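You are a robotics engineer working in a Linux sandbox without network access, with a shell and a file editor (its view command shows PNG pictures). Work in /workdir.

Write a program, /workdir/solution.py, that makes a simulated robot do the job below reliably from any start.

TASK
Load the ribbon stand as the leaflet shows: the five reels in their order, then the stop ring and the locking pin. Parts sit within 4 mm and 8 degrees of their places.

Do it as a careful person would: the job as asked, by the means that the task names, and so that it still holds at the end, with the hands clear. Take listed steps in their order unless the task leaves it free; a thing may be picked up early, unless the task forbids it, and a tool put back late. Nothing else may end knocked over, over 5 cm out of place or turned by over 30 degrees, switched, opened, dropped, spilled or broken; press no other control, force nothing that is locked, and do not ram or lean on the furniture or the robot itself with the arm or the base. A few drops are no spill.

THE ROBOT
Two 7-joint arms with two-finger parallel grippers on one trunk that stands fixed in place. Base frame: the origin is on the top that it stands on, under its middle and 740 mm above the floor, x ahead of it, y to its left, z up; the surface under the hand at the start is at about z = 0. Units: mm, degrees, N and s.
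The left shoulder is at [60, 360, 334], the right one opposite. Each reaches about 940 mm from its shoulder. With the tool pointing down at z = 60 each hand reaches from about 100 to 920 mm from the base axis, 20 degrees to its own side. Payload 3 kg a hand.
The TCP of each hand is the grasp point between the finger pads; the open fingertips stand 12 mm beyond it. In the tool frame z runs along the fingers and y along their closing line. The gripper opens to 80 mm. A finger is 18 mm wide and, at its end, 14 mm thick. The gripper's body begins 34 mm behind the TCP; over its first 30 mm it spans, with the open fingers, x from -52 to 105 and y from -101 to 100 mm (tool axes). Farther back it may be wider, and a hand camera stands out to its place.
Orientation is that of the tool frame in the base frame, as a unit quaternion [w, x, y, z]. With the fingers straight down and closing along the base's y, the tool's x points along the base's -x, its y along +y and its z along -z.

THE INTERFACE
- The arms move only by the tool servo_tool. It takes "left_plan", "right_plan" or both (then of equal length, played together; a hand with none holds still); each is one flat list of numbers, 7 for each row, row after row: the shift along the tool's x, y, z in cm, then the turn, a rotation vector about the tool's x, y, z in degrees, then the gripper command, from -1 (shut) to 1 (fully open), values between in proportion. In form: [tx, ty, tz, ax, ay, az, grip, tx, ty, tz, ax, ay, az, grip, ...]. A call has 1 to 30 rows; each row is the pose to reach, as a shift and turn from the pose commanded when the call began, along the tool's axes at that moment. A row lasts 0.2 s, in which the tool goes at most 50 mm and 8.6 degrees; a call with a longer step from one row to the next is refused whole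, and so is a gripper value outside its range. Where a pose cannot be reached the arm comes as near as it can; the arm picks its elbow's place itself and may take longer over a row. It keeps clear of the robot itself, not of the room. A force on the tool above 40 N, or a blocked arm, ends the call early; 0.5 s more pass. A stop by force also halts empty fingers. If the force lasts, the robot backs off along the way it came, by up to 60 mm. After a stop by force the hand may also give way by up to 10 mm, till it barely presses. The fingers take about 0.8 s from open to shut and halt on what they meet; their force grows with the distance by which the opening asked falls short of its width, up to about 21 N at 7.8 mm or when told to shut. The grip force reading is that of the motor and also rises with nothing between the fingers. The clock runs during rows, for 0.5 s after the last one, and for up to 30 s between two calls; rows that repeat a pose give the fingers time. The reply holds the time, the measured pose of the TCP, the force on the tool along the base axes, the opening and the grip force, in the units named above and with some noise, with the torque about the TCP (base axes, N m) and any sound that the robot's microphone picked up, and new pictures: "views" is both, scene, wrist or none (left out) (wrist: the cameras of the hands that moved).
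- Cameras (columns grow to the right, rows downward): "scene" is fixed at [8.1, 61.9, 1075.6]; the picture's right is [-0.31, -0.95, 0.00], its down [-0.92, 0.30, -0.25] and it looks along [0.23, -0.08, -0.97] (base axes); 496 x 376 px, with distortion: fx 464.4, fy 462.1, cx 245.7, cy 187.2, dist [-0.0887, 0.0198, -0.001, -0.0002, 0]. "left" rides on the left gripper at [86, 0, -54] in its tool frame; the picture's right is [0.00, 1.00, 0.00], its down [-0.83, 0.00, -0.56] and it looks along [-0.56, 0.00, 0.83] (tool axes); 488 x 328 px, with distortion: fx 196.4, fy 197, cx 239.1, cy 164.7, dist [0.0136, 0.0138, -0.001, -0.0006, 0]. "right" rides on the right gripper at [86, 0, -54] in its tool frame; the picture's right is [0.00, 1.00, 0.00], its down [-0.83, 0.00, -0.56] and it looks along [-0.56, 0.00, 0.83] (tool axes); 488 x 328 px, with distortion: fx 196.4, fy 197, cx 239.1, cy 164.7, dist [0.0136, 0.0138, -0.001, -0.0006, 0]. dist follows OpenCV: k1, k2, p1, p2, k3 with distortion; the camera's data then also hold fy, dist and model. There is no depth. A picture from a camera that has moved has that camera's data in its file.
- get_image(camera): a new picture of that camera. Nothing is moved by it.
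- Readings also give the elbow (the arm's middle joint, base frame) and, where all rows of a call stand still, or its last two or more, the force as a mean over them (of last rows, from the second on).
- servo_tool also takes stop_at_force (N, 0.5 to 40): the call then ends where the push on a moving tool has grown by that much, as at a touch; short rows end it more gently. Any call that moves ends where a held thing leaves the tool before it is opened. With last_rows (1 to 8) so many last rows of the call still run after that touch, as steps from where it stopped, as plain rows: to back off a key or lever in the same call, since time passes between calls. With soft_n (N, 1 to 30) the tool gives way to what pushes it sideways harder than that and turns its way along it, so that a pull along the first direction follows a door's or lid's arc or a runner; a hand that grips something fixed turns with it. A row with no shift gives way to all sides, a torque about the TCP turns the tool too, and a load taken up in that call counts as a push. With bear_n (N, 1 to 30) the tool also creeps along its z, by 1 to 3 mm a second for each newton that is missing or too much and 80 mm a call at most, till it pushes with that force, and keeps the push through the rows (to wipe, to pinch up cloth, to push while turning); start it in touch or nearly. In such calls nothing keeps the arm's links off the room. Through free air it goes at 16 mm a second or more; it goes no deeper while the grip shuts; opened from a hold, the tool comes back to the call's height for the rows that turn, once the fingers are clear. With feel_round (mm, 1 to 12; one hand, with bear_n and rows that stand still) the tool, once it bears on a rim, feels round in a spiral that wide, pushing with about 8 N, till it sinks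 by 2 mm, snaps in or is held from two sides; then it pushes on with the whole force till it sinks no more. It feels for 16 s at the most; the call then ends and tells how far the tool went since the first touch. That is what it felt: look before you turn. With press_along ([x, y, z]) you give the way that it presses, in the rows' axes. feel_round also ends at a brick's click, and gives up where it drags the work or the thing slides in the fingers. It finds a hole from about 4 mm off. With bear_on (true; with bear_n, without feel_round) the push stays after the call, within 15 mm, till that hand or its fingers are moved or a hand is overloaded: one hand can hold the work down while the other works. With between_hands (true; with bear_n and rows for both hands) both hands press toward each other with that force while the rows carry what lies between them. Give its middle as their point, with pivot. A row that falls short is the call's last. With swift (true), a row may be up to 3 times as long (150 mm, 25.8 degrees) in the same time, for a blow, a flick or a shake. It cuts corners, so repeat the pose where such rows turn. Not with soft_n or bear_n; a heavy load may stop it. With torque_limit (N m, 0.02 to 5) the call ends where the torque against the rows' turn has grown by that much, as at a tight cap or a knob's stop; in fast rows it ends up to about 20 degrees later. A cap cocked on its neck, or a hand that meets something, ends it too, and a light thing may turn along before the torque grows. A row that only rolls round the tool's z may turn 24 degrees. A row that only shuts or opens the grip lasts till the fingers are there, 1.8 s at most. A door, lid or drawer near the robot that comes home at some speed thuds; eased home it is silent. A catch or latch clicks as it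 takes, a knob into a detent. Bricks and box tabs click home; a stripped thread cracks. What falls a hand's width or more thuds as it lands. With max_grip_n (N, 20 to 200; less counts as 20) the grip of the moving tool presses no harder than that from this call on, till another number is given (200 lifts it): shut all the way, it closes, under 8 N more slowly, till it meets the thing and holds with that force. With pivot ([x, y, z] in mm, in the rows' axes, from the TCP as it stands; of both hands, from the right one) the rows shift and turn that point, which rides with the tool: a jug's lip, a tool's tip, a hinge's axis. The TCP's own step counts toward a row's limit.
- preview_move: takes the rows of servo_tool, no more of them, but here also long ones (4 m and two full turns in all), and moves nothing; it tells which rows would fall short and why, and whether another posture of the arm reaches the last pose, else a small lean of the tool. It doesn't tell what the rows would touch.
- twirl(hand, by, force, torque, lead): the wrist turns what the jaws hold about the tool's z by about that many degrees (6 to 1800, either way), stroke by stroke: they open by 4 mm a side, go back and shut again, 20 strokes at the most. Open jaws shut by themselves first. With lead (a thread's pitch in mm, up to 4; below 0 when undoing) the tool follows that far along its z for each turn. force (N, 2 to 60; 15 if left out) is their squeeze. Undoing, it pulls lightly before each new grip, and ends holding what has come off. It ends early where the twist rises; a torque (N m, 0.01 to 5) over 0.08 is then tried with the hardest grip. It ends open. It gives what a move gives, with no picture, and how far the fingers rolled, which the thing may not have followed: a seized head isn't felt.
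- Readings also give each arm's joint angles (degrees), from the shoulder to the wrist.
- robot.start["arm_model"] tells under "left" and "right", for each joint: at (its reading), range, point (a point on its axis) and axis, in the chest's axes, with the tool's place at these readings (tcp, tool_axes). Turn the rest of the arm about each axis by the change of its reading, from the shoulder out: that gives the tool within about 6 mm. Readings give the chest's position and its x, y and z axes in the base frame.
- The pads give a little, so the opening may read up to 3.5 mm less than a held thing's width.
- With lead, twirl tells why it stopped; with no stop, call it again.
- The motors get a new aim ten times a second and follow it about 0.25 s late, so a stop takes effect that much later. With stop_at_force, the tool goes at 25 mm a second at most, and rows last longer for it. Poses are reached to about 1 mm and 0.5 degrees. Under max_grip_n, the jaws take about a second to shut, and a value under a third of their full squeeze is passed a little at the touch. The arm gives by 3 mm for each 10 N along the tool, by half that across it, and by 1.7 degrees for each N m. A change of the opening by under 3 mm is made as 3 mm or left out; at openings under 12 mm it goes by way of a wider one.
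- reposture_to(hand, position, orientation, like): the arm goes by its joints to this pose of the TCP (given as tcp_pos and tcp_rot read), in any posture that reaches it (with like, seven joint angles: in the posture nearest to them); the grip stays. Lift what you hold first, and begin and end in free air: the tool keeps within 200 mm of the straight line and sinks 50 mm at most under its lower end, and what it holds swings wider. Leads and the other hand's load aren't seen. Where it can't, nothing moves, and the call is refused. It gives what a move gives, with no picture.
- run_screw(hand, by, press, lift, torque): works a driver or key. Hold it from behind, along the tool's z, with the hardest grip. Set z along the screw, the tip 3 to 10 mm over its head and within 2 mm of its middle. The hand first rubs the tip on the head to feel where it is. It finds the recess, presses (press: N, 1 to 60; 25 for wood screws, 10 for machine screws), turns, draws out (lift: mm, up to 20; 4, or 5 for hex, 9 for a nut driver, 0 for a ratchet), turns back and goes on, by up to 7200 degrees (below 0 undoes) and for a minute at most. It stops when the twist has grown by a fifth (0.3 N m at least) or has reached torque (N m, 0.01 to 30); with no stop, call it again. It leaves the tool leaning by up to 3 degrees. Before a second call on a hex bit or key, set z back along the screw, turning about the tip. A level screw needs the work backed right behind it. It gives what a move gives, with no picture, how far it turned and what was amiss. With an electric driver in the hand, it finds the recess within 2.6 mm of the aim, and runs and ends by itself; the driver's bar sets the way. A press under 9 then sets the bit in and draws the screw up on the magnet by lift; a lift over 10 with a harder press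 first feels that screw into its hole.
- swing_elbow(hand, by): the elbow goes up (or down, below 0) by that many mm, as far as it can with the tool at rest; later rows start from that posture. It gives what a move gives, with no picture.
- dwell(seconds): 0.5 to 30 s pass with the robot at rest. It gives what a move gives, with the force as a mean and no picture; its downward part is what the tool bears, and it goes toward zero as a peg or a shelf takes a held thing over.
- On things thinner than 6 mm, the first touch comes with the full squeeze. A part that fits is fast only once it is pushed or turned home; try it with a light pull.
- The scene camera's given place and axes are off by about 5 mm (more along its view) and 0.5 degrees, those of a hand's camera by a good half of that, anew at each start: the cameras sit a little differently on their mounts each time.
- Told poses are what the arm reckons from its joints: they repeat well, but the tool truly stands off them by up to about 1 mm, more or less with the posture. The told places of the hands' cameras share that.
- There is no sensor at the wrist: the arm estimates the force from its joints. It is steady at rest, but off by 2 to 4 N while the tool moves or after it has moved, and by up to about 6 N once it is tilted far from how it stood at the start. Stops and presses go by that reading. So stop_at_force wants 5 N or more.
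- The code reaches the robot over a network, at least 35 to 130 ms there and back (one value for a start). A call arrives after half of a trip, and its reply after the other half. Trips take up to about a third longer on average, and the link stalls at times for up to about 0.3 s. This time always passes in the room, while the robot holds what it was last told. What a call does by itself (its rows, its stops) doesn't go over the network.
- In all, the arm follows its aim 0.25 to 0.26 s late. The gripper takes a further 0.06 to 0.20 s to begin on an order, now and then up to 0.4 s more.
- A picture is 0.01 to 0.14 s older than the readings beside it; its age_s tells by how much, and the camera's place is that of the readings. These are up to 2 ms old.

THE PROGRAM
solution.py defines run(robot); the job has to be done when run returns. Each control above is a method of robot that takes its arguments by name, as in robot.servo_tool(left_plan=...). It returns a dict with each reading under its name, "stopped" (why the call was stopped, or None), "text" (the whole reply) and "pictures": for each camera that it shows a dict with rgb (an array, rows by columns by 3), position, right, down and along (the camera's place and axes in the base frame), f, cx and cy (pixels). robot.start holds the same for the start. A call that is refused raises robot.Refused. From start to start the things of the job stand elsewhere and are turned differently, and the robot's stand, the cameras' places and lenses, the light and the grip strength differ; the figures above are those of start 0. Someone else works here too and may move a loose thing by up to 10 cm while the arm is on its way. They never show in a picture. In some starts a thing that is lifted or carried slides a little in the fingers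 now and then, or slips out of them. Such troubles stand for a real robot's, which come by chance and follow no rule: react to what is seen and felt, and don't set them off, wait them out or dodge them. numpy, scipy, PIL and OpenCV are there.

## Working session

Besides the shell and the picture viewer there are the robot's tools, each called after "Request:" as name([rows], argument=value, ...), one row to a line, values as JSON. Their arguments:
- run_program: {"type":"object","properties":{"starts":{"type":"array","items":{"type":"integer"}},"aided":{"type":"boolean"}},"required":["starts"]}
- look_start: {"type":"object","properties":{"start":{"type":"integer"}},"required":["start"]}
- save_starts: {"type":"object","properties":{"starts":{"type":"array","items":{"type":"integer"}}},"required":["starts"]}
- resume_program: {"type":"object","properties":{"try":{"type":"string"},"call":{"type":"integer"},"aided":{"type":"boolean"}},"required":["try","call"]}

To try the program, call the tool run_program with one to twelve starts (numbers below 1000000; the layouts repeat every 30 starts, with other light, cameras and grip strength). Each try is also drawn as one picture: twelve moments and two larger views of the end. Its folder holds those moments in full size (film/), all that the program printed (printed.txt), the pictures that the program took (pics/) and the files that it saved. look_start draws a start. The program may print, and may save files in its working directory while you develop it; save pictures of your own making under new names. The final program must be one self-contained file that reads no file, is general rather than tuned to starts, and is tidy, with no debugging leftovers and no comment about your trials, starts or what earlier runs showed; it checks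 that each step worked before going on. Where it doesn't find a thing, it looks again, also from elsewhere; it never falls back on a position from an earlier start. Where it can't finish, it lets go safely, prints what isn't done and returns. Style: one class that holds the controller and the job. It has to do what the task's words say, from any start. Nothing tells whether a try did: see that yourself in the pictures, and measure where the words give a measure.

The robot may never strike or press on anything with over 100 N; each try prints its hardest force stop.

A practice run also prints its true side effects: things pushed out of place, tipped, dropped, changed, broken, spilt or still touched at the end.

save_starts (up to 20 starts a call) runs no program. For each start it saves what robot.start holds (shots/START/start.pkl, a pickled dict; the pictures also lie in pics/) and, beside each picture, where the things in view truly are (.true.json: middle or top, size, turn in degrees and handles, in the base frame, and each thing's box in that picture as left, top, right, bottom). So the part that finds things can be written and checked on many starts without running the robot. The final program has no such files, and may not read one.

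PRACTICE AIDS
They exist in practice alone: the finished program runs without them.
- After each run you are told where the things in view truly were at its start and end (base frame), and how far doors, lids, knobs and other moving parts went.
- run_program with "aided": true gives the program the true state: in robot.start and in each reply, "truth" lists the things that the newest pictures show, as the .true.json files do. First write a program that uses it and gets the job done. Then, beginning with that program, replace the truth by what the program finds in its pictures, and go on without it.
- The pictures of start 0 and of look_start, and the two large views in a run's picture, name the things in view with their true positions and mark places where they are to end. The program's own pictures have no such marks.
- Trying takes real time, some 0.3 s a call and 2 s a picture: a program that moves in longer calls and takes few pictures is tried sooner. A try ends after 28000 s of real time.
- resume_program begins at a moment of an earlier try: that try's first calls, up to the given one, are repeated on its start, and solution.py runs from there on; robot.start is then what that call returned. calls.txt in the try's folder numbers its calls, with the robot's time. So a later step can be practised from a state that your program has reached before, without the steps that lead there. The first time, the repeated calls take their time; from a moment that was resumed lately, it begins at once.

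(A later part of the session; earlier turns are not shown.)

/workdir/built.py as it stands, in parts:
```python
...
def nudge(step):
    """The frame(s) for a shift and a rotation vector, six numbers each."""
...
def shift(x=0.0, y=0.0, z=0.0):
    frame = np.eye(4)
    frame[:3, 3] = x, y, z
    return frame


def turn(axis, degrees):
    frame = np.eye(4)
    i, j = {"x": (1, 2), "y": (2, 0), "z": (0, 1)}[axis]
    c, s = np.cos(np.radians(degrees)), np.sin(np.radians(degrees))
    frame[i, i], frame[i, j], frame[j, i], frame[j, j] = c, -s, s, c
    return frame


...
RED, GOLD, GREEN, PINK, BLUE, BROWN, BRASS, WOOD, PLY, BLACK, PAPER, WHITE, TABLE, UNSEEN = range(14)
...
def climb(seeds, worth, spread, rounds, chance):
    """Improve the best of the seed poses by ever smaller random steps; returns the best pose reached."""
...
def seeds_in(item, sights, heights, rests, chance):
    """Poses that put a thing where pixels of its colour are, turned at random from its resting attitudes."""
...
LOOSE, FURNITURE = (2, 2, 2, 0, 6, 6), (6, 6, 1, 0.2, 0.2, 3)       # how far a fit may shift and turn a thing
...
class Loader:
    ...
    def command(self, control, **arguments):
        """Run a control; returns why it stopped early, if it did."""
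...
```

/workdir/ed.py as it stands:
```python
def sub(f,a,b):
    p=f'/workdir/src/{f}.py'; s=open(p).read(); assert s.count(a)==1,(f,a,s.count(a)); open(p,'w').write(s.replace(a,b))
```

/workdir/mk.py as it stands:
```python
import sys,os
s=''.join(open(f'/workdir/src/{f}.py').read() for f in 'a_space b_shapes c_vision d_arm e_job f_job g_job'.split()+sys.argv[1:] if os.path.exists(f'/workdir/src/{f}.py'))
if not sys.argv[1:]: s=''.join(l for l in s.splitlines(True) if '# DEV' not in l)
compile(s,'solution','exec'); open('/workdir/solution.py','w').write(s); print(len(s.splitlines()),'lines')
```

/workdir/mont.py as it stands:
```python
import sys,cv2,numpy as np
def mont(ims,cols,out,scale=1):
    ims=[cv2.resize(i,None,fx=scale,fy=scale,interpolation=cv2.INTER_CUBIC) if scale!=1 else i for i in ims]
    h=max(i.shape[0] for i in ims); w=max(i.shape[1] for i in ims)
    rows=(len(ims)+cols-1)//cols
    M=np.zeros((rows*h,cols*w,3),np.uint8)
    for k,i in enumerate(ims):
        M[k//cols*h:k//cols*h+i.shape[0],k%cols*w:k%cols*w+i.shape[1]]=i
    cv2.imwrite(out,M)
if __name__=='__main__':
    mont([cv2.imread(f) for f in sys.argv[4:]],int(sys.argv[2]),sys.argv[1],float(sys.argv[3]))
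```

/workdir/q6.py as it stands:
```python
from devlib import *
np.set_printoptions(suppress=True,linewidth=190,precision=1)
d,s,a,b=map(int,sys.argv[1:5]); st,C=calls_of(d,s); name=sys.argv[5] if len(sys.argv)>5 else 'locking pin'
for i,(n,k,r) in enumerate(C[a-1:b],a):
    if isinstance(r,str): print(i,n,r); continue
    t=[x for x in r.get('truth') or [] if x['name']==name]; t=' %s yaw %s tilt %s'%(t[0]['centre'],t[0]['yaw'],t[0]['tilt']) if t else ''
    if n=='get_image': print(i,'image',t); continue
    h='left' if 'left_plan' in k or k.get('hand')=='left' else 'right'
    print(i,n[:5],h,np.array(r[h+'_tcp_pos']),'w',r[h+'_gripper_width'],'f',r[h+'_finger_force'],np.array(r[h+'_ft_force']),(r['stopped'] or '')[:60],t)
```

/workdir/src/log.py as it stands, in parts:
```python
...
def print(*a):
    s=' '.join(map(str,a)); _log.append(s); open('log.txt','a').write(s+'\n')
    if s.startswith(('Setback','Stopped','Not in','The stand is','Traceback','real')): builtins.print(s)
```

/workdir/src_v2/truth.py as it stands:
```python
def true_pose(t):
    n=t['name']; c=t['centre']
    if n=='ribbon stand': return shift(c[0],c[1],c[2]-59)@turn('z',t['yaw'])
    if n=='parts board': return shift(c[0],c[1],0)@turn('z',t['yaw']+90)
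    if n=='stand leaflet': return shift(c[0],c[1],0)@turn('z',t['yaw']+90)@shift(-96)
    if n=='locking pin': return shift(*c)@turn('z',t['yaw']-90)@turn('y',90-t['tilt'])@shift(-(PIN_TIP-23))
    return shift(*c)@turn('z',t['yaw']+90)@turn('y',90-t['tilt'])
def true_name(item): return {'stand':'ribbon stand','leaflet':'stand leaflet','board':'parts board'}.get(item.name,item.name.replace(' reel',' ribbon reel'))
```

View /workdir/v/s6.png

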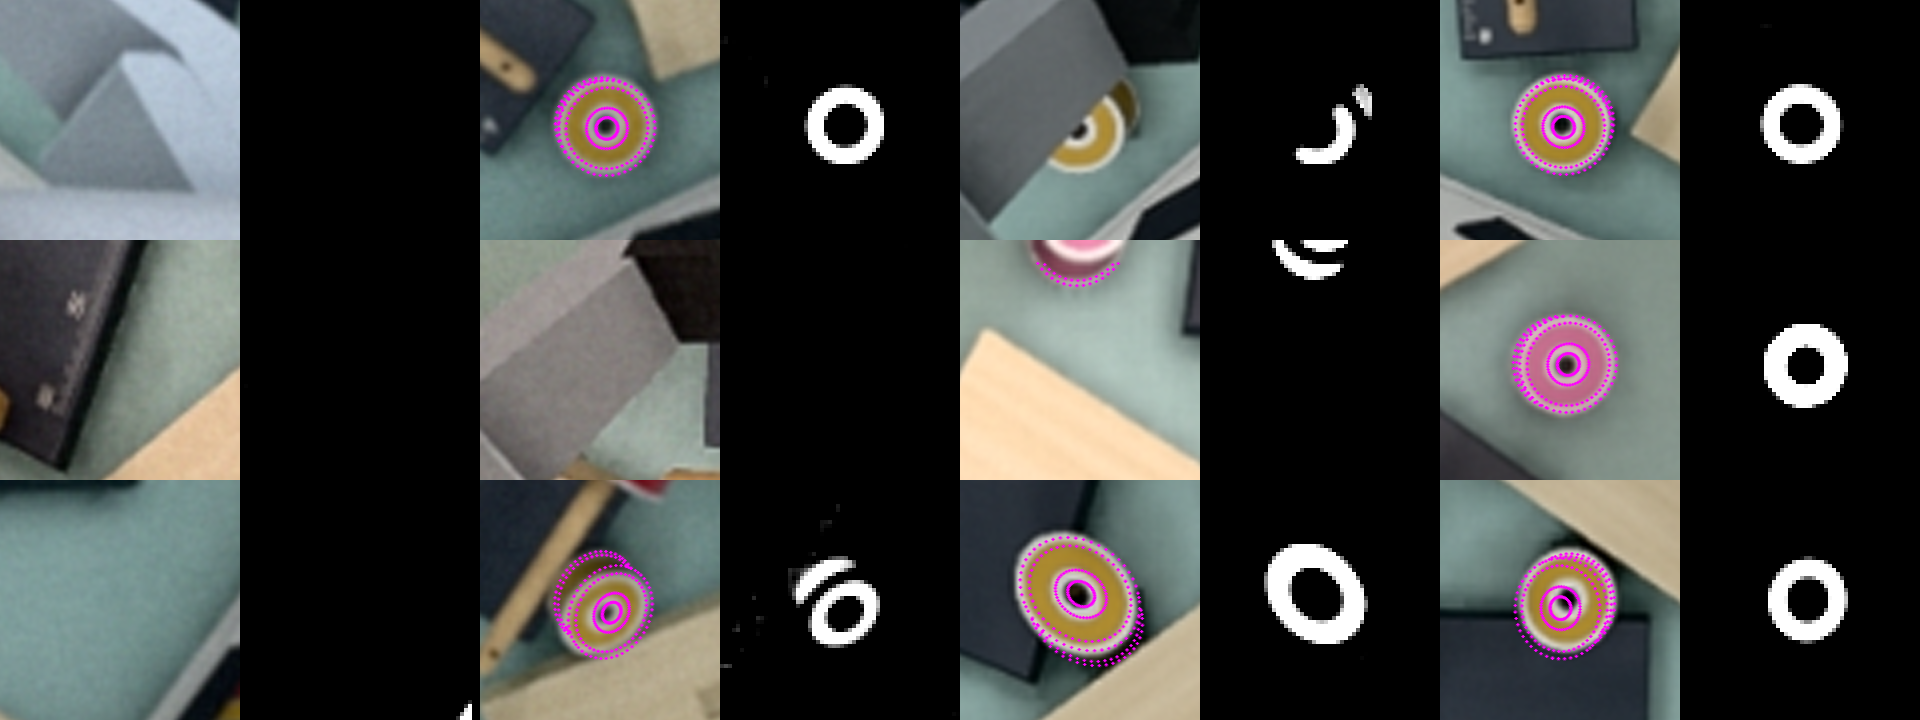

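```bash
cd /workdir; export OMP_NUM_THREADS=1 OPENBLAS_NUM_THREADS=1; cat ed.py; (for k in 0 1; do python3 s5.py $k "pass" red,green,blue,stop,locking > v/b$k.txt & done; wait); cat v/b0.txt v/b1.txt; cp -r src src_bak27; python3 - <<'E'
from ed import sub
sub('b_shapes','''RED: (2, 12, 0.36, 2, 35, 300), GOLD: (44, 7, 0.45, 2, 60, 300), GREEN: (125, 45, 0.22, 2, 25, 300),
    PINK: (344, 14, 0.17, 0.62, 60, 300), BLUE: (212, 18, 0.18, 2, 40, 300), BROWN''','''RED: (2, 12, 0.36, 2, 30, 300), GOLD: (43.5, 7.5, 0.44, 2, 55, 300), GREEN: (125, 45, 0.22, 2, 22, 300),
    PINK: (344, 14, 0.17, 0.7, 45, 300), BLUE: (212, 18, 0.18, 2, 30, 300), BROWN''')
sub('c_vision','''def seeds_in(item, sights, heights, rests, chance):
    """Poses that put a thing where pixels of its colour are, turned at random from its resting attitudes."""''','''def seeds_in(item, sights, heights, chance):
    """Level poses, headed at random, that put a thing about where pixels of its colour are."""''')
sub('c_vision','''    steps = np.c_[points, np.zeros((len(points), 2)), chance.uniform(-180, 180, len(points))]
    return nudge(steps) @ np.array(rests)[chance.integers(len(rests), size=len(points))]
''','''    points[:, :2] += chance.normal(0, 0.25 * item.radius if item.is_part else 0, (len(points), 2))
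    return nudge(np.c_[points, np.zeros((len(points), 2)), chance.uniform(-180, 180, len(points))])
''')
sub('f_job','''            heights, rests = ((5, 50), [np.eye(4)] * 3 + [turn("y", 90)]) if play is LOOSE else ((0, 0), [np.eye(4)])
            seeds = seeds_in(item, sights, heights, rests, self.chance)
''','''            seeds = seeds_in(item, sights, (5, 50) if item.is_part else (0, 0), self.chance)
''')
sub('f_job','''            starts = [climb(some, worth, 3 * spread, 10, self.chance) for some in (seeds[::2], seeds[1::2])]
''','''            starts = [climb(some @ rest, worth, 3 * spread, 10, self.chance)
                      for rest in self.attitudes(item) for some in (seeds[::2], seeds[1::2])]
''')
sub('e_job','''        for attitude in [np.eye(4)] + [turn("y", 90)] * (part is not self.pin):
''','''        for attitude in self.attitudes(part):
''')
sub('e_job','''    def free_spots(self, part, attitude):''','''    def attitudes(self, item):
        """The ways in which a thing may rest: reels and ring on their rims or flat, the others in one way."""
        return [np.eye(4), turn("y", 90)] if item.is_part and item is not self.pin else [np.eye(4)]

    def free_spots(self, part, attitude):''')
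E
time (for k in 0 1; do python3 s5.py $k "pass" gold,pink,red,green,blue,stop,locking > v/a$k.txt & done; wait); cat v/a0.txt v/a1.txt
```

```text
< truncated: earlier output is in /tmp/bash_jobs.1000/7cb47076fde3/stdout >
227 [466.0, 238.0, 10.0] 90
runs/025_start66 14 locking pin err 29 share 0.90 ratio 0.82 area 423 [370.0, 38.0, 10.0] 90
runs/025_start70 13 locking pin err 19 share 0.87 ratio 0.74 area 322 [310.0, 370.0, 10.0] 90
runs/026_start74 13 locking pin err 26 share 0.89 ratio 0.81 area 311 [261.0, 406.0, 10.0] 90
runs/026_start76 14 red reel err 8 share 0.81 ratio 0.51 area 1157 [431.0, -393.0, 39.0] 90
runs/026_start76 14 locking pin err 30 share 0.89 ratio 0.82 area 252 [506.0, 331.0, 10.0] 90
runs/026_start79 13 locking pin err 25 share 0.82 ratio 0.64 area 174 [481.0, 103.0, 10.0] 90
runs/026_start82 14 locking pin err 12 share 0.87 ratio 0.74 area 401 [284.0, 30.0, 16.0] 112
runs/026_start82 342 locking pin err 11 share 0.88 ratio 0.69 area 409 [284.0, 30.0, 16.0] 113
blue reel 39 share [0.51, 0.58, 0.7] ratio [0.38, 0.44, 0.48] err [2.6 3.6]
green reel 37 share [0.54, 0.65, 0.73] ratio [0.34, 0.38, 0.42] err [2.4 4.4]
locking pin 42 share [0.0, 0.67, 0.87] ratio [0.53, 0.64, 0.72] err [ 8.7 28.5]
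red reel 21 share [0.6, 0.64, 0.74] ratio [0.41, 0.44, 0.5] err [3.3 6.1]
stop ring 40 share [0.52, 0.6, 0.79] ratio [0.37, 0.54, 0.64] err [2.9 4.8]
runs/021_start33 14 locking pin err 27 share 0.82 ratio 0.75 area 311 [285.0, 278.0, 10.0] 90
runs/021_start33 140 locking pin err 28 share 0.91 ratio 0.76 area 324 [285.0, 278.0, 10.0] 90
runs/021_start33 151 locking pin err 26 share 0.82 ratio 0.75 area 190 [285.0, 278.0, 10.0] 90
runs/021_start33 164 locking pin err 27 share 0.79 ratio 0.76 area 313 [285.0, 278.0, 10.0] 90
runs/021_start33 173 locking pin err 28 share 0.88 ratio 0.77 area 324 [285.0, 278.0, 10.0] 90
runs/021_start33 183 locking pin err 27 share 0.87 ratio 0.75 area 190 [285.0, 278.0, 10.0] 90
runs/021_start33 192 locking pin err 27 share 0.80 ratio 0.75 area 313 [285.0, 278.0, 10.0] 90
runs/021_start33 201 locking pin err 27 share 0.87 ratio 0.76 area 324 [285.0, 278.0, 10.0] 90
runs/021_start33 212 locking pin err 27 share 0.85 ratio 0.74 area 190 [285.0, 278.0, 10.0] 90
runs/021_start33 221 locking pin err 27 share 0.80 ratio 0.76 area 313 [285.0, 278.0, 10.0] 90
runs/021_start33 230 locking pin err 28 share 0.91 ratio 0.76 area 324 [285.0, 278.0, 10.0] 90
runs/021_start33 240 locking pin err 27 share 0.84 ratio 0.76 area 190 [285.0, 278.0, 10.0] 90
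runs/021_start36 14 locking pin err 27 share 0.83 ratio 0.79 area 432 [370.0, 38.0, 10.0] 90
runs/021_start51 14 locking pin err 27 share 0.74 ratio 0.53 area 239 [489.0, 250.0, 10.0] 90
runs/023_start33 14 locking pin err 27 share 0.82 ratio 0.74 area 314 [285.0, 278.0, 10.0] 90
runs/023_start44 13 locking pin err 27 share 0.86 ratio 0.77 area 317 [261.0, 406.0, 10.0] 90
runs/023_start44 38 locking pin err 27 share 0.87 ratio 0.77 area 353 [261.0, 406.0, 10.0] 90
runs/023_start44 86 red reel err 15 share 0.51 ratio 0.21 area 436 [196.0, -93.0, 13.0] 0
runs/023_start44 86 locking pin err 27 share 0.86 ratio 0.69 area 201 [261.0, 406.0, 10.0] 90
runs/025_start63 13 locking pin err 28 share 0.90 ratio 0.76 area 327 [285.0, 278.0, 10.0] 90
runs/025_start65 13 locking pin err 27 share 0.93 ratio 0.70 area 361 [425.0, -33.0, 10.0] 90
runs/025_start67 13 locking pin err 27 share 0.71 ratio 0.69 area 277 [277.0, 227.0, 10.0] 90
runs/025_start69 13 locking pin err 20 share 0.83 ratio 0.75 area 303 [349.0, 260.0, 10.0] 90
runs/026_start78 14 locking pin err 19 share 0.79 ratio 0.74 area 321 [271.0, 330.0, 10.0] 90
runs/026_start81 14 locking pin err 26 share 0.80 ratio 0.66 area 204 [489.0, 250.0, 10.0] 90
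runs/026_start84 13 locking pin err 27 share 0.79 ratio 0.71 area 327 [316.0, 397.0, 10.0] 90
blue reel 35 share [0.55, 0.65, 0.72] ratio [0.34, 0.39, 0.46] err [2.1 3.7]
green reel 24 share [0.49, 0.59, 0.69] ratio [0.28, 0.35, 0.39] err [2.3 3.5]
locking pin 36 share [0.69, 0.76, 0.83] ratio [0.53, 0.65, 0.75] err [26.7 27.5]
red reel 24 share [0.51, 0.6, 0.73] ratio [0.21, 0.34, 0.51] err [3.1 6. ]
stop ring 35 share [0.57, 0.65, 0.79] ratio [0.44, 0.55, 0.67] err [2.3 5.2]
Still running in the background as job /tmp/bash_jobs.1000/7cb47076fde3 (pid 7959).
```

```bash
cd /workdir; cat v/a0.txt v/a1.txt | grep -v "locking pin err [123][0-9] "; echo; grep "err inf" v/b?.txt; cat /tmp/bash_jobs.1000/7cb47076fde3/stderr | tail -5
```

```text
runs/025_start60 190 stop ring err 9 share 0.62 ratio 0.59 area 273 [250.0, 110.0, 30.0] 90
runs/025_start60 190 locking pin err inf share 0.00 ratio 0.88 area 18 [447.0, 275.0, 10.0] 90
runs/025_start62 111 pink reel err 10 share 0.58 ratio 0.31 area 700 [402.0, 191.0, 39.0] 90
runs/025_start62 168 locking pin err inf share 0.37 ratio 0.46 area 213 [258.0, 207.0, 28.0] 0
runs/026_start85 73 gold reel err 9 share 0.72 ratio 0.36 area 1413 [327.0, 52.0, 19.0] 21
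blue reel 39 share [0.55, 0.6, 0.72] ratio [0.38, 0.42, 0.48] err [2.6 4. ]
gold reel 37 share [0.64, 0.68, 0.75] ratio [0.24, 0.32, 0.42] err [2.2 3.5]
green reel 37 share [0.55, 0.68, 0.73] ratio [0.35, 0.38, 0.42] err [2.4 3.5]
locking pin 42 share [0.0, 0.5, 0.84] ratio [0.43, 0.54, 0.71] err [11.5 28.7]
pink reel 38 share [0.58, 0.66, 0.78] ratio [0.27, 0.32, 0.41] err [2.3 6.6]
red reel 21 share [0.55, 0.63, 0.74] ratio [0.4, 0.45, 0.49] err [3.  5.6]
stop ring 40 share [0.57, 0.64, 0.79] ratio [0.37, 0.56, 0.64] err [2.4 4.9]
runs/025_start61 54 locking pin err 9 share 0.76 ratio 0.73 area 194 [474.0, 230.0, 10.0] 90
runs/026_start78 14 blue reel err 8 share 0.71 ratio 0.39 area 939 [262.0, -432.0, 39.0] 90
blue reel 35 share [0.56, 0.65, 0.73] ratio [0.32, 0.37, 0.47] err [2.5 4.3]
gold reel 24 share [0.53, 0.64, 0.74] ratio [0.32, 0.39, 0.44] err [1.8 2.9]
green reel 24 share [0.57, 0.62, 0.69] ratio [0.31, 0.35, 0.38] err [2.4 3.4]
locking pin 36 share [0.63, 0.76, 0.83] ratio [0.55, 0.65, 0.74] err [26.8 27.6]
pink reel 35 share [0.6, 0.66, 0.77] ratio [0.34, 0.36, 0.4] err [1.7 3.4]
red reel 24 share [0.52, 0.66, 0.76] ratio [0.3, 0.35, 0.51] err [3.  5.1]
stop ring 35 share [0.59, 0.64, 0.8] ratio [0.39, 0.55, 0.66] err [2.3 4.6]

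v/b0.txt:runs/025_start60 190 locking pin err inf share 0.00 ratio 0.93 area 17 [447.0, 275.0, 10.0] 90

real	7m6.953s
user	12m40.370s
sys	0m5.664s
```

```bash
cd /workdir; grep "pin" runs/025_start62/log.txt | cut -c1-200 | head; grep "pin" runs/026_start62/log.txt | cut -c1-200 | head -20; python3 - <<'E'
import pickle,glob
for p in sorted(glob.glob('runs/02[3-6]_*')):
    st,C=pickle.load(open(p+'/calls.pkl','rb'))
    for n,k,r in C:
        t=[x for x in (r.get('truth') or []) if x['name']=='locking pin'] if not isinstance(r,str) else []
        if t: print(p[5:],t[0]['centre'],t[0]['tilt'],end=' | '); break
E
```

```text
   [13] loose* pink reel n4 share 0.79 ratio 0.46 area 1307 [0.79, 0.79, 0.8, 0.81, 604.0, 607.0, 605.0, 615.0] ERR[-1.1 -0.2 -0.8] tilt 90.1/90
   [13] loose* locking pin n4 share 0.98 ratio 0.73 area 288 [0.98, 0.98, 0.9, 0.83, 211.0, 216.0, 212.0, 214.0] ERR[-1.5 -0.9 -0.5] tilt 0.0/0
   [38] loose* pink reel n4 share 0.83 ratio 0.44 area 1169 [0.83, 0.83, 0.81, 0.8, 518.0, 546.0, 476.0, 495.0] ERR[-1.3  0.  -2.8] tilt 89.9/90
   [38] loose* locking pin n4 share 0.88 ratio 0.69 area 305 [0.88, 0.91, 0.82, 0.68, 212.0, 213.0, 215.0, 211.0] ERR[-2.2 -0.2 -3. ] tilt 0.0/0
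   [111] loose* pink reel n4 share 0.57 ratio 0.30 area 703 [0.57, 0.56, 0.51, 0.58, 208.0, 213.0, 220.0, 190.0] ERR[-4.4  3.8  9.8] tilt 90.1/90
   [111] loose* locking pin n4 share 0.65 ratio 0.67 area 157 [0.65, 0.65, 0.55, 0.57, 106.0, 100.0, 102.0, 105.0] ERR[-0.   0.2  7.8] tilt 0.0/0
   [120] loose* pink reel n4 share 0.77 ratio 0.49 area 1283 [0.77, 0.78, 0.76, 0.76, 632.0, 631.0, 604.0, 615.0] ERR[-2.3  0.1 -3.3] tilt 90.2/90
   [120] loose* locking pin n4 share 0.96 ratio 0.72 area 284 [0.96, 0.96, 0.75, 0.79, 205.0, 208.0, 212.0, 213.0] ERR[-2.6 -0.7 -2.2] tilt 0.0/0
   [129] loose* pink reel n4 share 0.82 ratio 0.43 area 1171 [0.82, 0.82, 0.84, 0.84, 505.0, 505.0, 511.0, 493.0] ERR[-1.4  0.2 -2.2] tilt 90.0/90
   [129] loose* locking pin n4 share 0.93 ratio 0.72 area 305 [0.93, 0.93, 0.8, 0.81, 219.0, 224.0, 224.0, 225.0] ERR[-2.3  0.1 -2.7] tilt 0.0/0
   [13] loose* pink reel n4 share 0.79 ratio 0.50 area 1324 [0.79, 0.79, 0.79, 0.81, 658.0, 633.0, 635.0, 636.0] ERR[-1.8  0.2  0.3] tilt 90.0/90
   [13] loose* locking pin n4 share 0.99 ratio 0.69 area 290 [0.99, 0.99, 0.88, 0.99, 201.0, 206.0, 214.0, 207.0] ERR[-1.6 -0.4  0.5] tilt 0.0/0
   [82] loose* pink reel n4 share 0.84 ratio 0.45 area 1189 [0.84, 0.84, 0.83, 0.84, 538.0, 539.0, 514.0, 530.0] ERR[-1.5  0.  -1.8] tilt 90.1/90
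   [82] loose* locking pin n4 share 0.93 ratio 0.72 area 307 [0.93, 0.95, 0.63, 0.55, 221.0, 220.0, 227.0, 226.0] ERR[-2.2  0.1 -2.5] tilt 0.0/0
   [92] loose* pink reel n4 share 0.65 ratio 0.32 area 724 [0.65, 0.63, 0.59, 0.68, 233.0, 234.0, 253.0, 239.0] ERR[-2.9  2.1  5.9] tilt 90.2/90
   [92] loose* locking pin n4 share 0.81 ratio 0.75 area 160 [0.81, 0.81, 0.88, 0.84, 121.0, 117.0, 117.0, 123.0] ERR[-0.2  1.4 10.6] tilt 0.0/0
[215] t460 pick pink reel right cost 1.2 key [0 0] open 72 tool z [ -0.  -0. -10.]
   [221] loose pink reel n1 share 0.90 ratio 0.60 area 1873 [0.44, 0.9, 0.46, 0.9, 768.0, 1119.0, 869.0, 1111.0] d[ 2.1  4.  -3.9  0.   0.2  1.5] ERR[ 0.7 -0.6  2.1] tilt 90.1/90
   [223] loose pink reel n2 share 0.91 ratio 0.56 area 6438 [0.91, 0.9, 0.9, 0.91, 3623.0, 3624.0, 3626.0, 3627.0] d[-0.3 -0.1 -0.9 -0.  -0.1 -0.1] ERR[ 0.7 -0.3  1.2] tilt 90.2/90
   [225] loose pink reel n3 share 0.86 ratio 0.43 area 18956 [0.86, 0.86, 0.86, 0.86, 8201.0, 8202.0, 8189.0, 8189.0] d[-0.1 -0.3 -0.3  0.  -0.1  0.1] ERR[ 0.4 -0.1  0.9] tilt 90.3/90
[230] t487 hang pink reel right cost 0.2
   [232] held pink reel n1 share 0.88 ratio 0.40 area 12326 [0.88, 0.88, 4924.0, 4927.0] d[ 0.7 -0.  -0.8  0.  -0.1 -0.1] ERR[-0.3 -0.2  0.2] tilt 90.5/90
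   [234] held pink reel n1 share 0.88 ratio 0.38 area 11835 [0.88, 0.88, 4484.0, 4489.0] d[ 0.   0.   0.   0.   0.1 -0.1] ERR[-0.6 -0.6  0.5] tilt 90.0/90
[241] t503 push_home pink reel
   [244] rod pink reel n1 share 0.89 ratio 0.69 area 2729 [0.22, 0.89, -1528.0, 1880.0] seat[-53.6   0.2   0.2  -0.   -0.9   0.2] ERR[-0.4 -0.4  2.1] tilt 90.7/90
[249] t517 push_home pink reel
   [252] rod pink reel n1 share 0.96 ratio 0.73 area 2031 [0.96, 0.95, 1487.0, 1487.0] seat[-0.1 -0.1  0.5 -0.   0.4 -0.1] ERR[ 0.4 -0.3  2.2] tilt 90.0/90
[336] t656 pick locking pin right cost 1.8 key [90  0] open 36 tool z [ -0.  -0. -10.]
   [342] loose locking pin n1 share 0.69 ratio 0.76 area 370 [0.57, 0.69, 0.45, 0.38, 268.0, 281.0, 229.0, 313.0] d[   7.6    3.1   -1.8 -138.4    0.    -0. ] ERR[ 2.7 -0.7  3. ] tilt 0.0/0
   [344] loose locking pin n2 share 0.89 ratio 0.80 area 1090 [0.89, 0.89, 0.88, 0.49, 873.0, 842.0, 848.0, 932.0] d[ 2.9  0.6  1.7  0.  -0.   0. ] ERR[1.2 0.4 0.1] tilt 0.0/0
023_start33 [285.0, 278.0, 10.0] 90 | 023_start37 [277.0, 227.0, 10.0] 90 | 023_start38 [317.0, -27.0, 10.0] 90 | 023_start43 [423.0, 202.0, 10.0] 90 | 023_start44 [261.0, 406.0, 10.0] 90 | 023_start47 [480.0, 147.0, 8.0] 78 | 023_start50 [494.0, 87.0, 10.0] 90 | 023_start58 [211.0, 142.0, 28.0] 0 | 024_start32 [258.0, 207.0, 28.0] 0 | 024_start35 [425.0, -33.0, 10.0] 90 | 024_start56 [291.0, 410.0, 10.0] 90 | 025_start60 [447.0, 275.0, 10.0] 90 | 025_start61 [474.0, 230.0, 10.0] 90 | 025_start62 [258.0, 207.0, 28.0] 0 | 025_start63 [285.0, 278.0, 10.0] 90 | 025_start64 [466.0, 238.0, 10.0] 90 | 025_start65 [425.0, -33.0, 10.0] 90 | 025_start66 [370.0, 38.0, 10.0] 90 | 025_start67 [277.0, 227.0, 10.0] 90 | 025_start68 [317.0, -27.0, 10.0] 90 | 025_start69 [349.0, 260.0, 10.0] 90 | 025_start70 [310.0,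 370.0, 10.0] 90 | 025_start71 [269.0, 211.0, 28.0] 0 | 026_start62 [258.0, 207.0, 28.0] 0 | 026_start72 [264.0, 254.0, 28.0] 0 | 026_start74 [261.0, 406.0, 10.0] 90 | 026_start75 [266.0, 244.0, 28.0] 0 | 026_start76 [506.0, 331.0, 10.0] 90 | 026_start78 [271.0, 330.0, 10.0] 90 | 026_start79 [481.0, 103.0, 10.0] 90 | 026_start81 [489.0, 250.0, 10.0] 90 | 026_start82 [284.0, 30.0, 16.0] 112 | 026_start84 [316.0, 397.0, 10.0] 90 | 026_start85 [567.0, 309.0, 10.0] 90 | 026_start87 [508.0, 271.0, 10.0] 90 | 
```

```bash
cd /workdir; export OMP_NUM_THREADS=1 OPENBLAS_NUM_THREADS=1; python3 - <<'E'
from ed import sub
sub('e_job','''    def attitudes(self, item):
        """The ways in which a thing may rest: reels and ring on their rims or flat, the others in one way."""
        return [np.eye(4), turn("y", 90)] if item.is_part and item is not self.pin else [np.eye(4)]

''','')
sub('e_job','''        for attitude in self.attitudes(part):
''','''        for attitude in RESTS[:1] if part is self.pin else RESTS:
''')
sub('f_job','''for rest in self.attitudes(item) for some''','''for rest in RESTS[:1 + item.is_part] for some''')
sub('e_job','''LIFT = shift(z=18) ''','''RESTS = [np.eye(4), turn("y", 90)]      # a part rests with its axis level or upright
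LIFT = shift(z=18) ''')
E
cat > s7.py <<'E'
# finger force and width while a load is held
from devlib import *
import re
lo=[]
for path in sorted(glob.glob('runs/02[1-6]_*')):
    if not os.path.exists(path+'/states.pkl'): continue
    st,C=pickle.load(open(path+'/calls.pkl','rb')); shut={'left':0,'right':0}; w0={}
    for i,(n,k,r) in enumerate(C,1):
        if isinstance(r,str) or n=='get_image': continue
        h='left' if 'left_plan' in k or k.get('hand')=='left' else 'right'
        if n=='servo_tool':
            was=shut[h]; shut[h]=k[h+'_plan'][-1]==-1
            if shut[h] and not was: w0[h]=r[h+'_gripper_width']
        if shut[h] and w0[h]>10:
            w,f=r[h+'_gripper_width'],r[h+'_finger_force']; lo.append(f if w>w0[h]-4 else 99)
            if (f<15 and w>w0[h]-4) or abs(w-w0[h])>1 and w>w0[h]-4: print(path,i,n,'w0',w0[h],'w',w,'f',f,r['stopped'])
print(np.percentile(lo,[0,.1,1,5,50]))
E
python3 s7.py | cut -c1-200 | head -50; python3 q6.py 26 62 61 72 "gold ribbon reel"
```

```text
runs/023_start44 71 servo_tool w0 55.7 w 55.9 f 0.1 None
runs/025_start70 204 servo_tool w0 35.1 w 35.7 f 0.2 None
runs/026_start62 65 reposture_to w0 54.9 w 55.8 f 0.4 None
runs/026_start85 100 reposture_to w0 56.3 w 55.2 f 24.7 None
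runs/026_start85 101 servo_tool w0 56.3 w 55.2 f 24.9 None
runs/026_start85 102 servo_tool w0 56.3 w 55.2 f 25.4 stopped in row 10 (right hand): the force on the tool changed by as much as was asked; the commanded pose now lies on the row's line, as far along
[ 0.1 19.1 19.8 21.3 30.2]
61 servo right [302.5 111.5  39.5] w 54.9 f 39.6 [-0.9 -1.1  0.8]   [302.0, 111.0, 39.0] yaw -90.0 tilt 90
62 servo right [302.6 112.1  57.2] w 54.9 f 38.9 [-1.4 -2.6  1.1]   [303.0, 111.0, 57.0] yaw -92.0 tilt 90
63 servo right [303.3 110.8 112.9] w 54.9 f 38.7 [-0.7 -0.2  0.2]   [303.0, 110.0, 112.0] yaw -92.0 tilt 90
64 servo right [303.3 111.  175.2] w 54.9 f 39.5 [-1.4 -0.9  0.5]   [303.0, 110.0, 175.0] yaw -95.0 tilt 90
65 repos right [423.7 -17.5 174.7] w 55.8 f 0.4 [ 0.  -0.7  0.5]   [424.0, -17.0, 154.0] yaw -165.0 tilt 80
66 image  [425.0, -15.0, 42.0] yaw -163.0 tilt 51
67 image  [451.0, 2.0, 10.0] yaw -156.0 tilt 0
68 image  [451.0, 2.0, 10.0] yaw -156.0 tilt 0
69 image  [451.0, 2.0, 10.0] yaw -156.0 tilt 0
70 repos right [423.6 -17.4 174.6] w 0.0 f 24.1 [-0.5 -1.5  0.6] stopped (right hand): the held thing left the tool; the comm  [451.0, 2.0, 10.0] yaw -156.0 tilt 0
71 repos right [ 507.5 -257.   271.1] w 0.0 f 23.8 [-0.5 -0.7  0.8]   [451.0, 2.0, 10.0] yaw -156.0 tilt 0
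72 repos right [ 429.6 -500.5  380. ] w 0.0 f 24.6 [-0.3  1.4 -0.1]   [451.0, 2.0, 10.0] yaw -156.0 tilt 0
```

```bash
cd /workdir; export OMP_NUM_THREADS=1 OPENBLAS_NUM_THREADS=1; python3 - <<'E'
from ed import sub
sub('f_job','''            if pose is None:
                raise RuntimeError(f"the {part.name} is not seen well in the fingers")''','''            if pose is None:
                self.command(self.robot.dwell, seconds=1.0)     # empty fingers close meanwhile
                raise RuntimeError(f"the {part.name} is not seen well in the fingers")''')
E
python3 q6.py 23 44 69 74 "red ribbon reel" | cut -c1-200;  python3 q6.py 25 70 202 207 "stop ring" | cut -c1-200; python3 mk.py truth spy log
```

```text
69 servo left [ 196.6 -160.5   29. ] w 55.7 f 29.8 [2.  0.9 0. ]   [197.0, -161.0, 28.0] yaw 0.0 tilt 90
70 servo left [ 196.9 -160.5   46.9] w 55.7 f 29.9 [ 0.4  1.3 -0.4]   [197.0, -161.0, 46.0] yaw 0.0 tilt 90
71 servo left [ 208.3 -161.   100.9] w 55.9 f 0.1 [1.1 0.2 0.2]   [197.0, -149.0, 31.0] yaw -3.0 tilt 69
72 servo left [ 208.2 -161.2  107.4] w 2.9 f 0.0 [1.1 0.  0. ] stopped in row 1 (left hand): the held thing left the tool;   [196.0, -93.0, 13.0] yaw -7.0 tilt 0
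73 servo left [ 207.9 -161.1  175.1] w 0.0 f 22.3 [-0.1  1.3 -0.4]   [196.0, -93.0, 13.0] yaw -7.0 tilt 0
74 repos left [392.6 101.9 302. ] w 0.0 f 22.7 [ 0.   0.7 -0.6]   [196.0, -93.0, 13.0] yaw -7.0 tilt 0
202 servo right [228.1 100.   30.7] w 51.9 f 0.0 [ 0.5  0.7 -0.4]   [227.0, 101.0, 30.0] yaw -177.0 tilt 90
203 servo right [228.  100.   30.6] w 35.1 f 36.8 [ 0.6  0.7 -0.4]   [228.0, 101.0, 30.0] yaw 3.0 tilt 90
204 servo right [227.6  99.9  49. ] w 35.7 f 0.2 [ 0.1  0.1 -1.7]   [228.0, 101.0, 47.0] yaw 170.0 tilt 90
205 servo right [226.9 101.  103.4] w 35.1 f 36.6 [-0.1 -0.4 -2.7]   [227.0, 102.0, 102.0] yaw 47.0 tilt 90
206 servo right [227.2 100.7 173.9] w 35.1 f 36.3 [-1.1  0.7 -1.1]   [227.0, 102.0, 172.0] yaw 83.0 tilt 91
207 repos right [148.1 -37.3 174.8] w 35.1 f 36.8 [-0.4  0.1 -0.5]   [147.0, -37.0, 173.0] yaw -124.0 tilt 90
1533 lines
```

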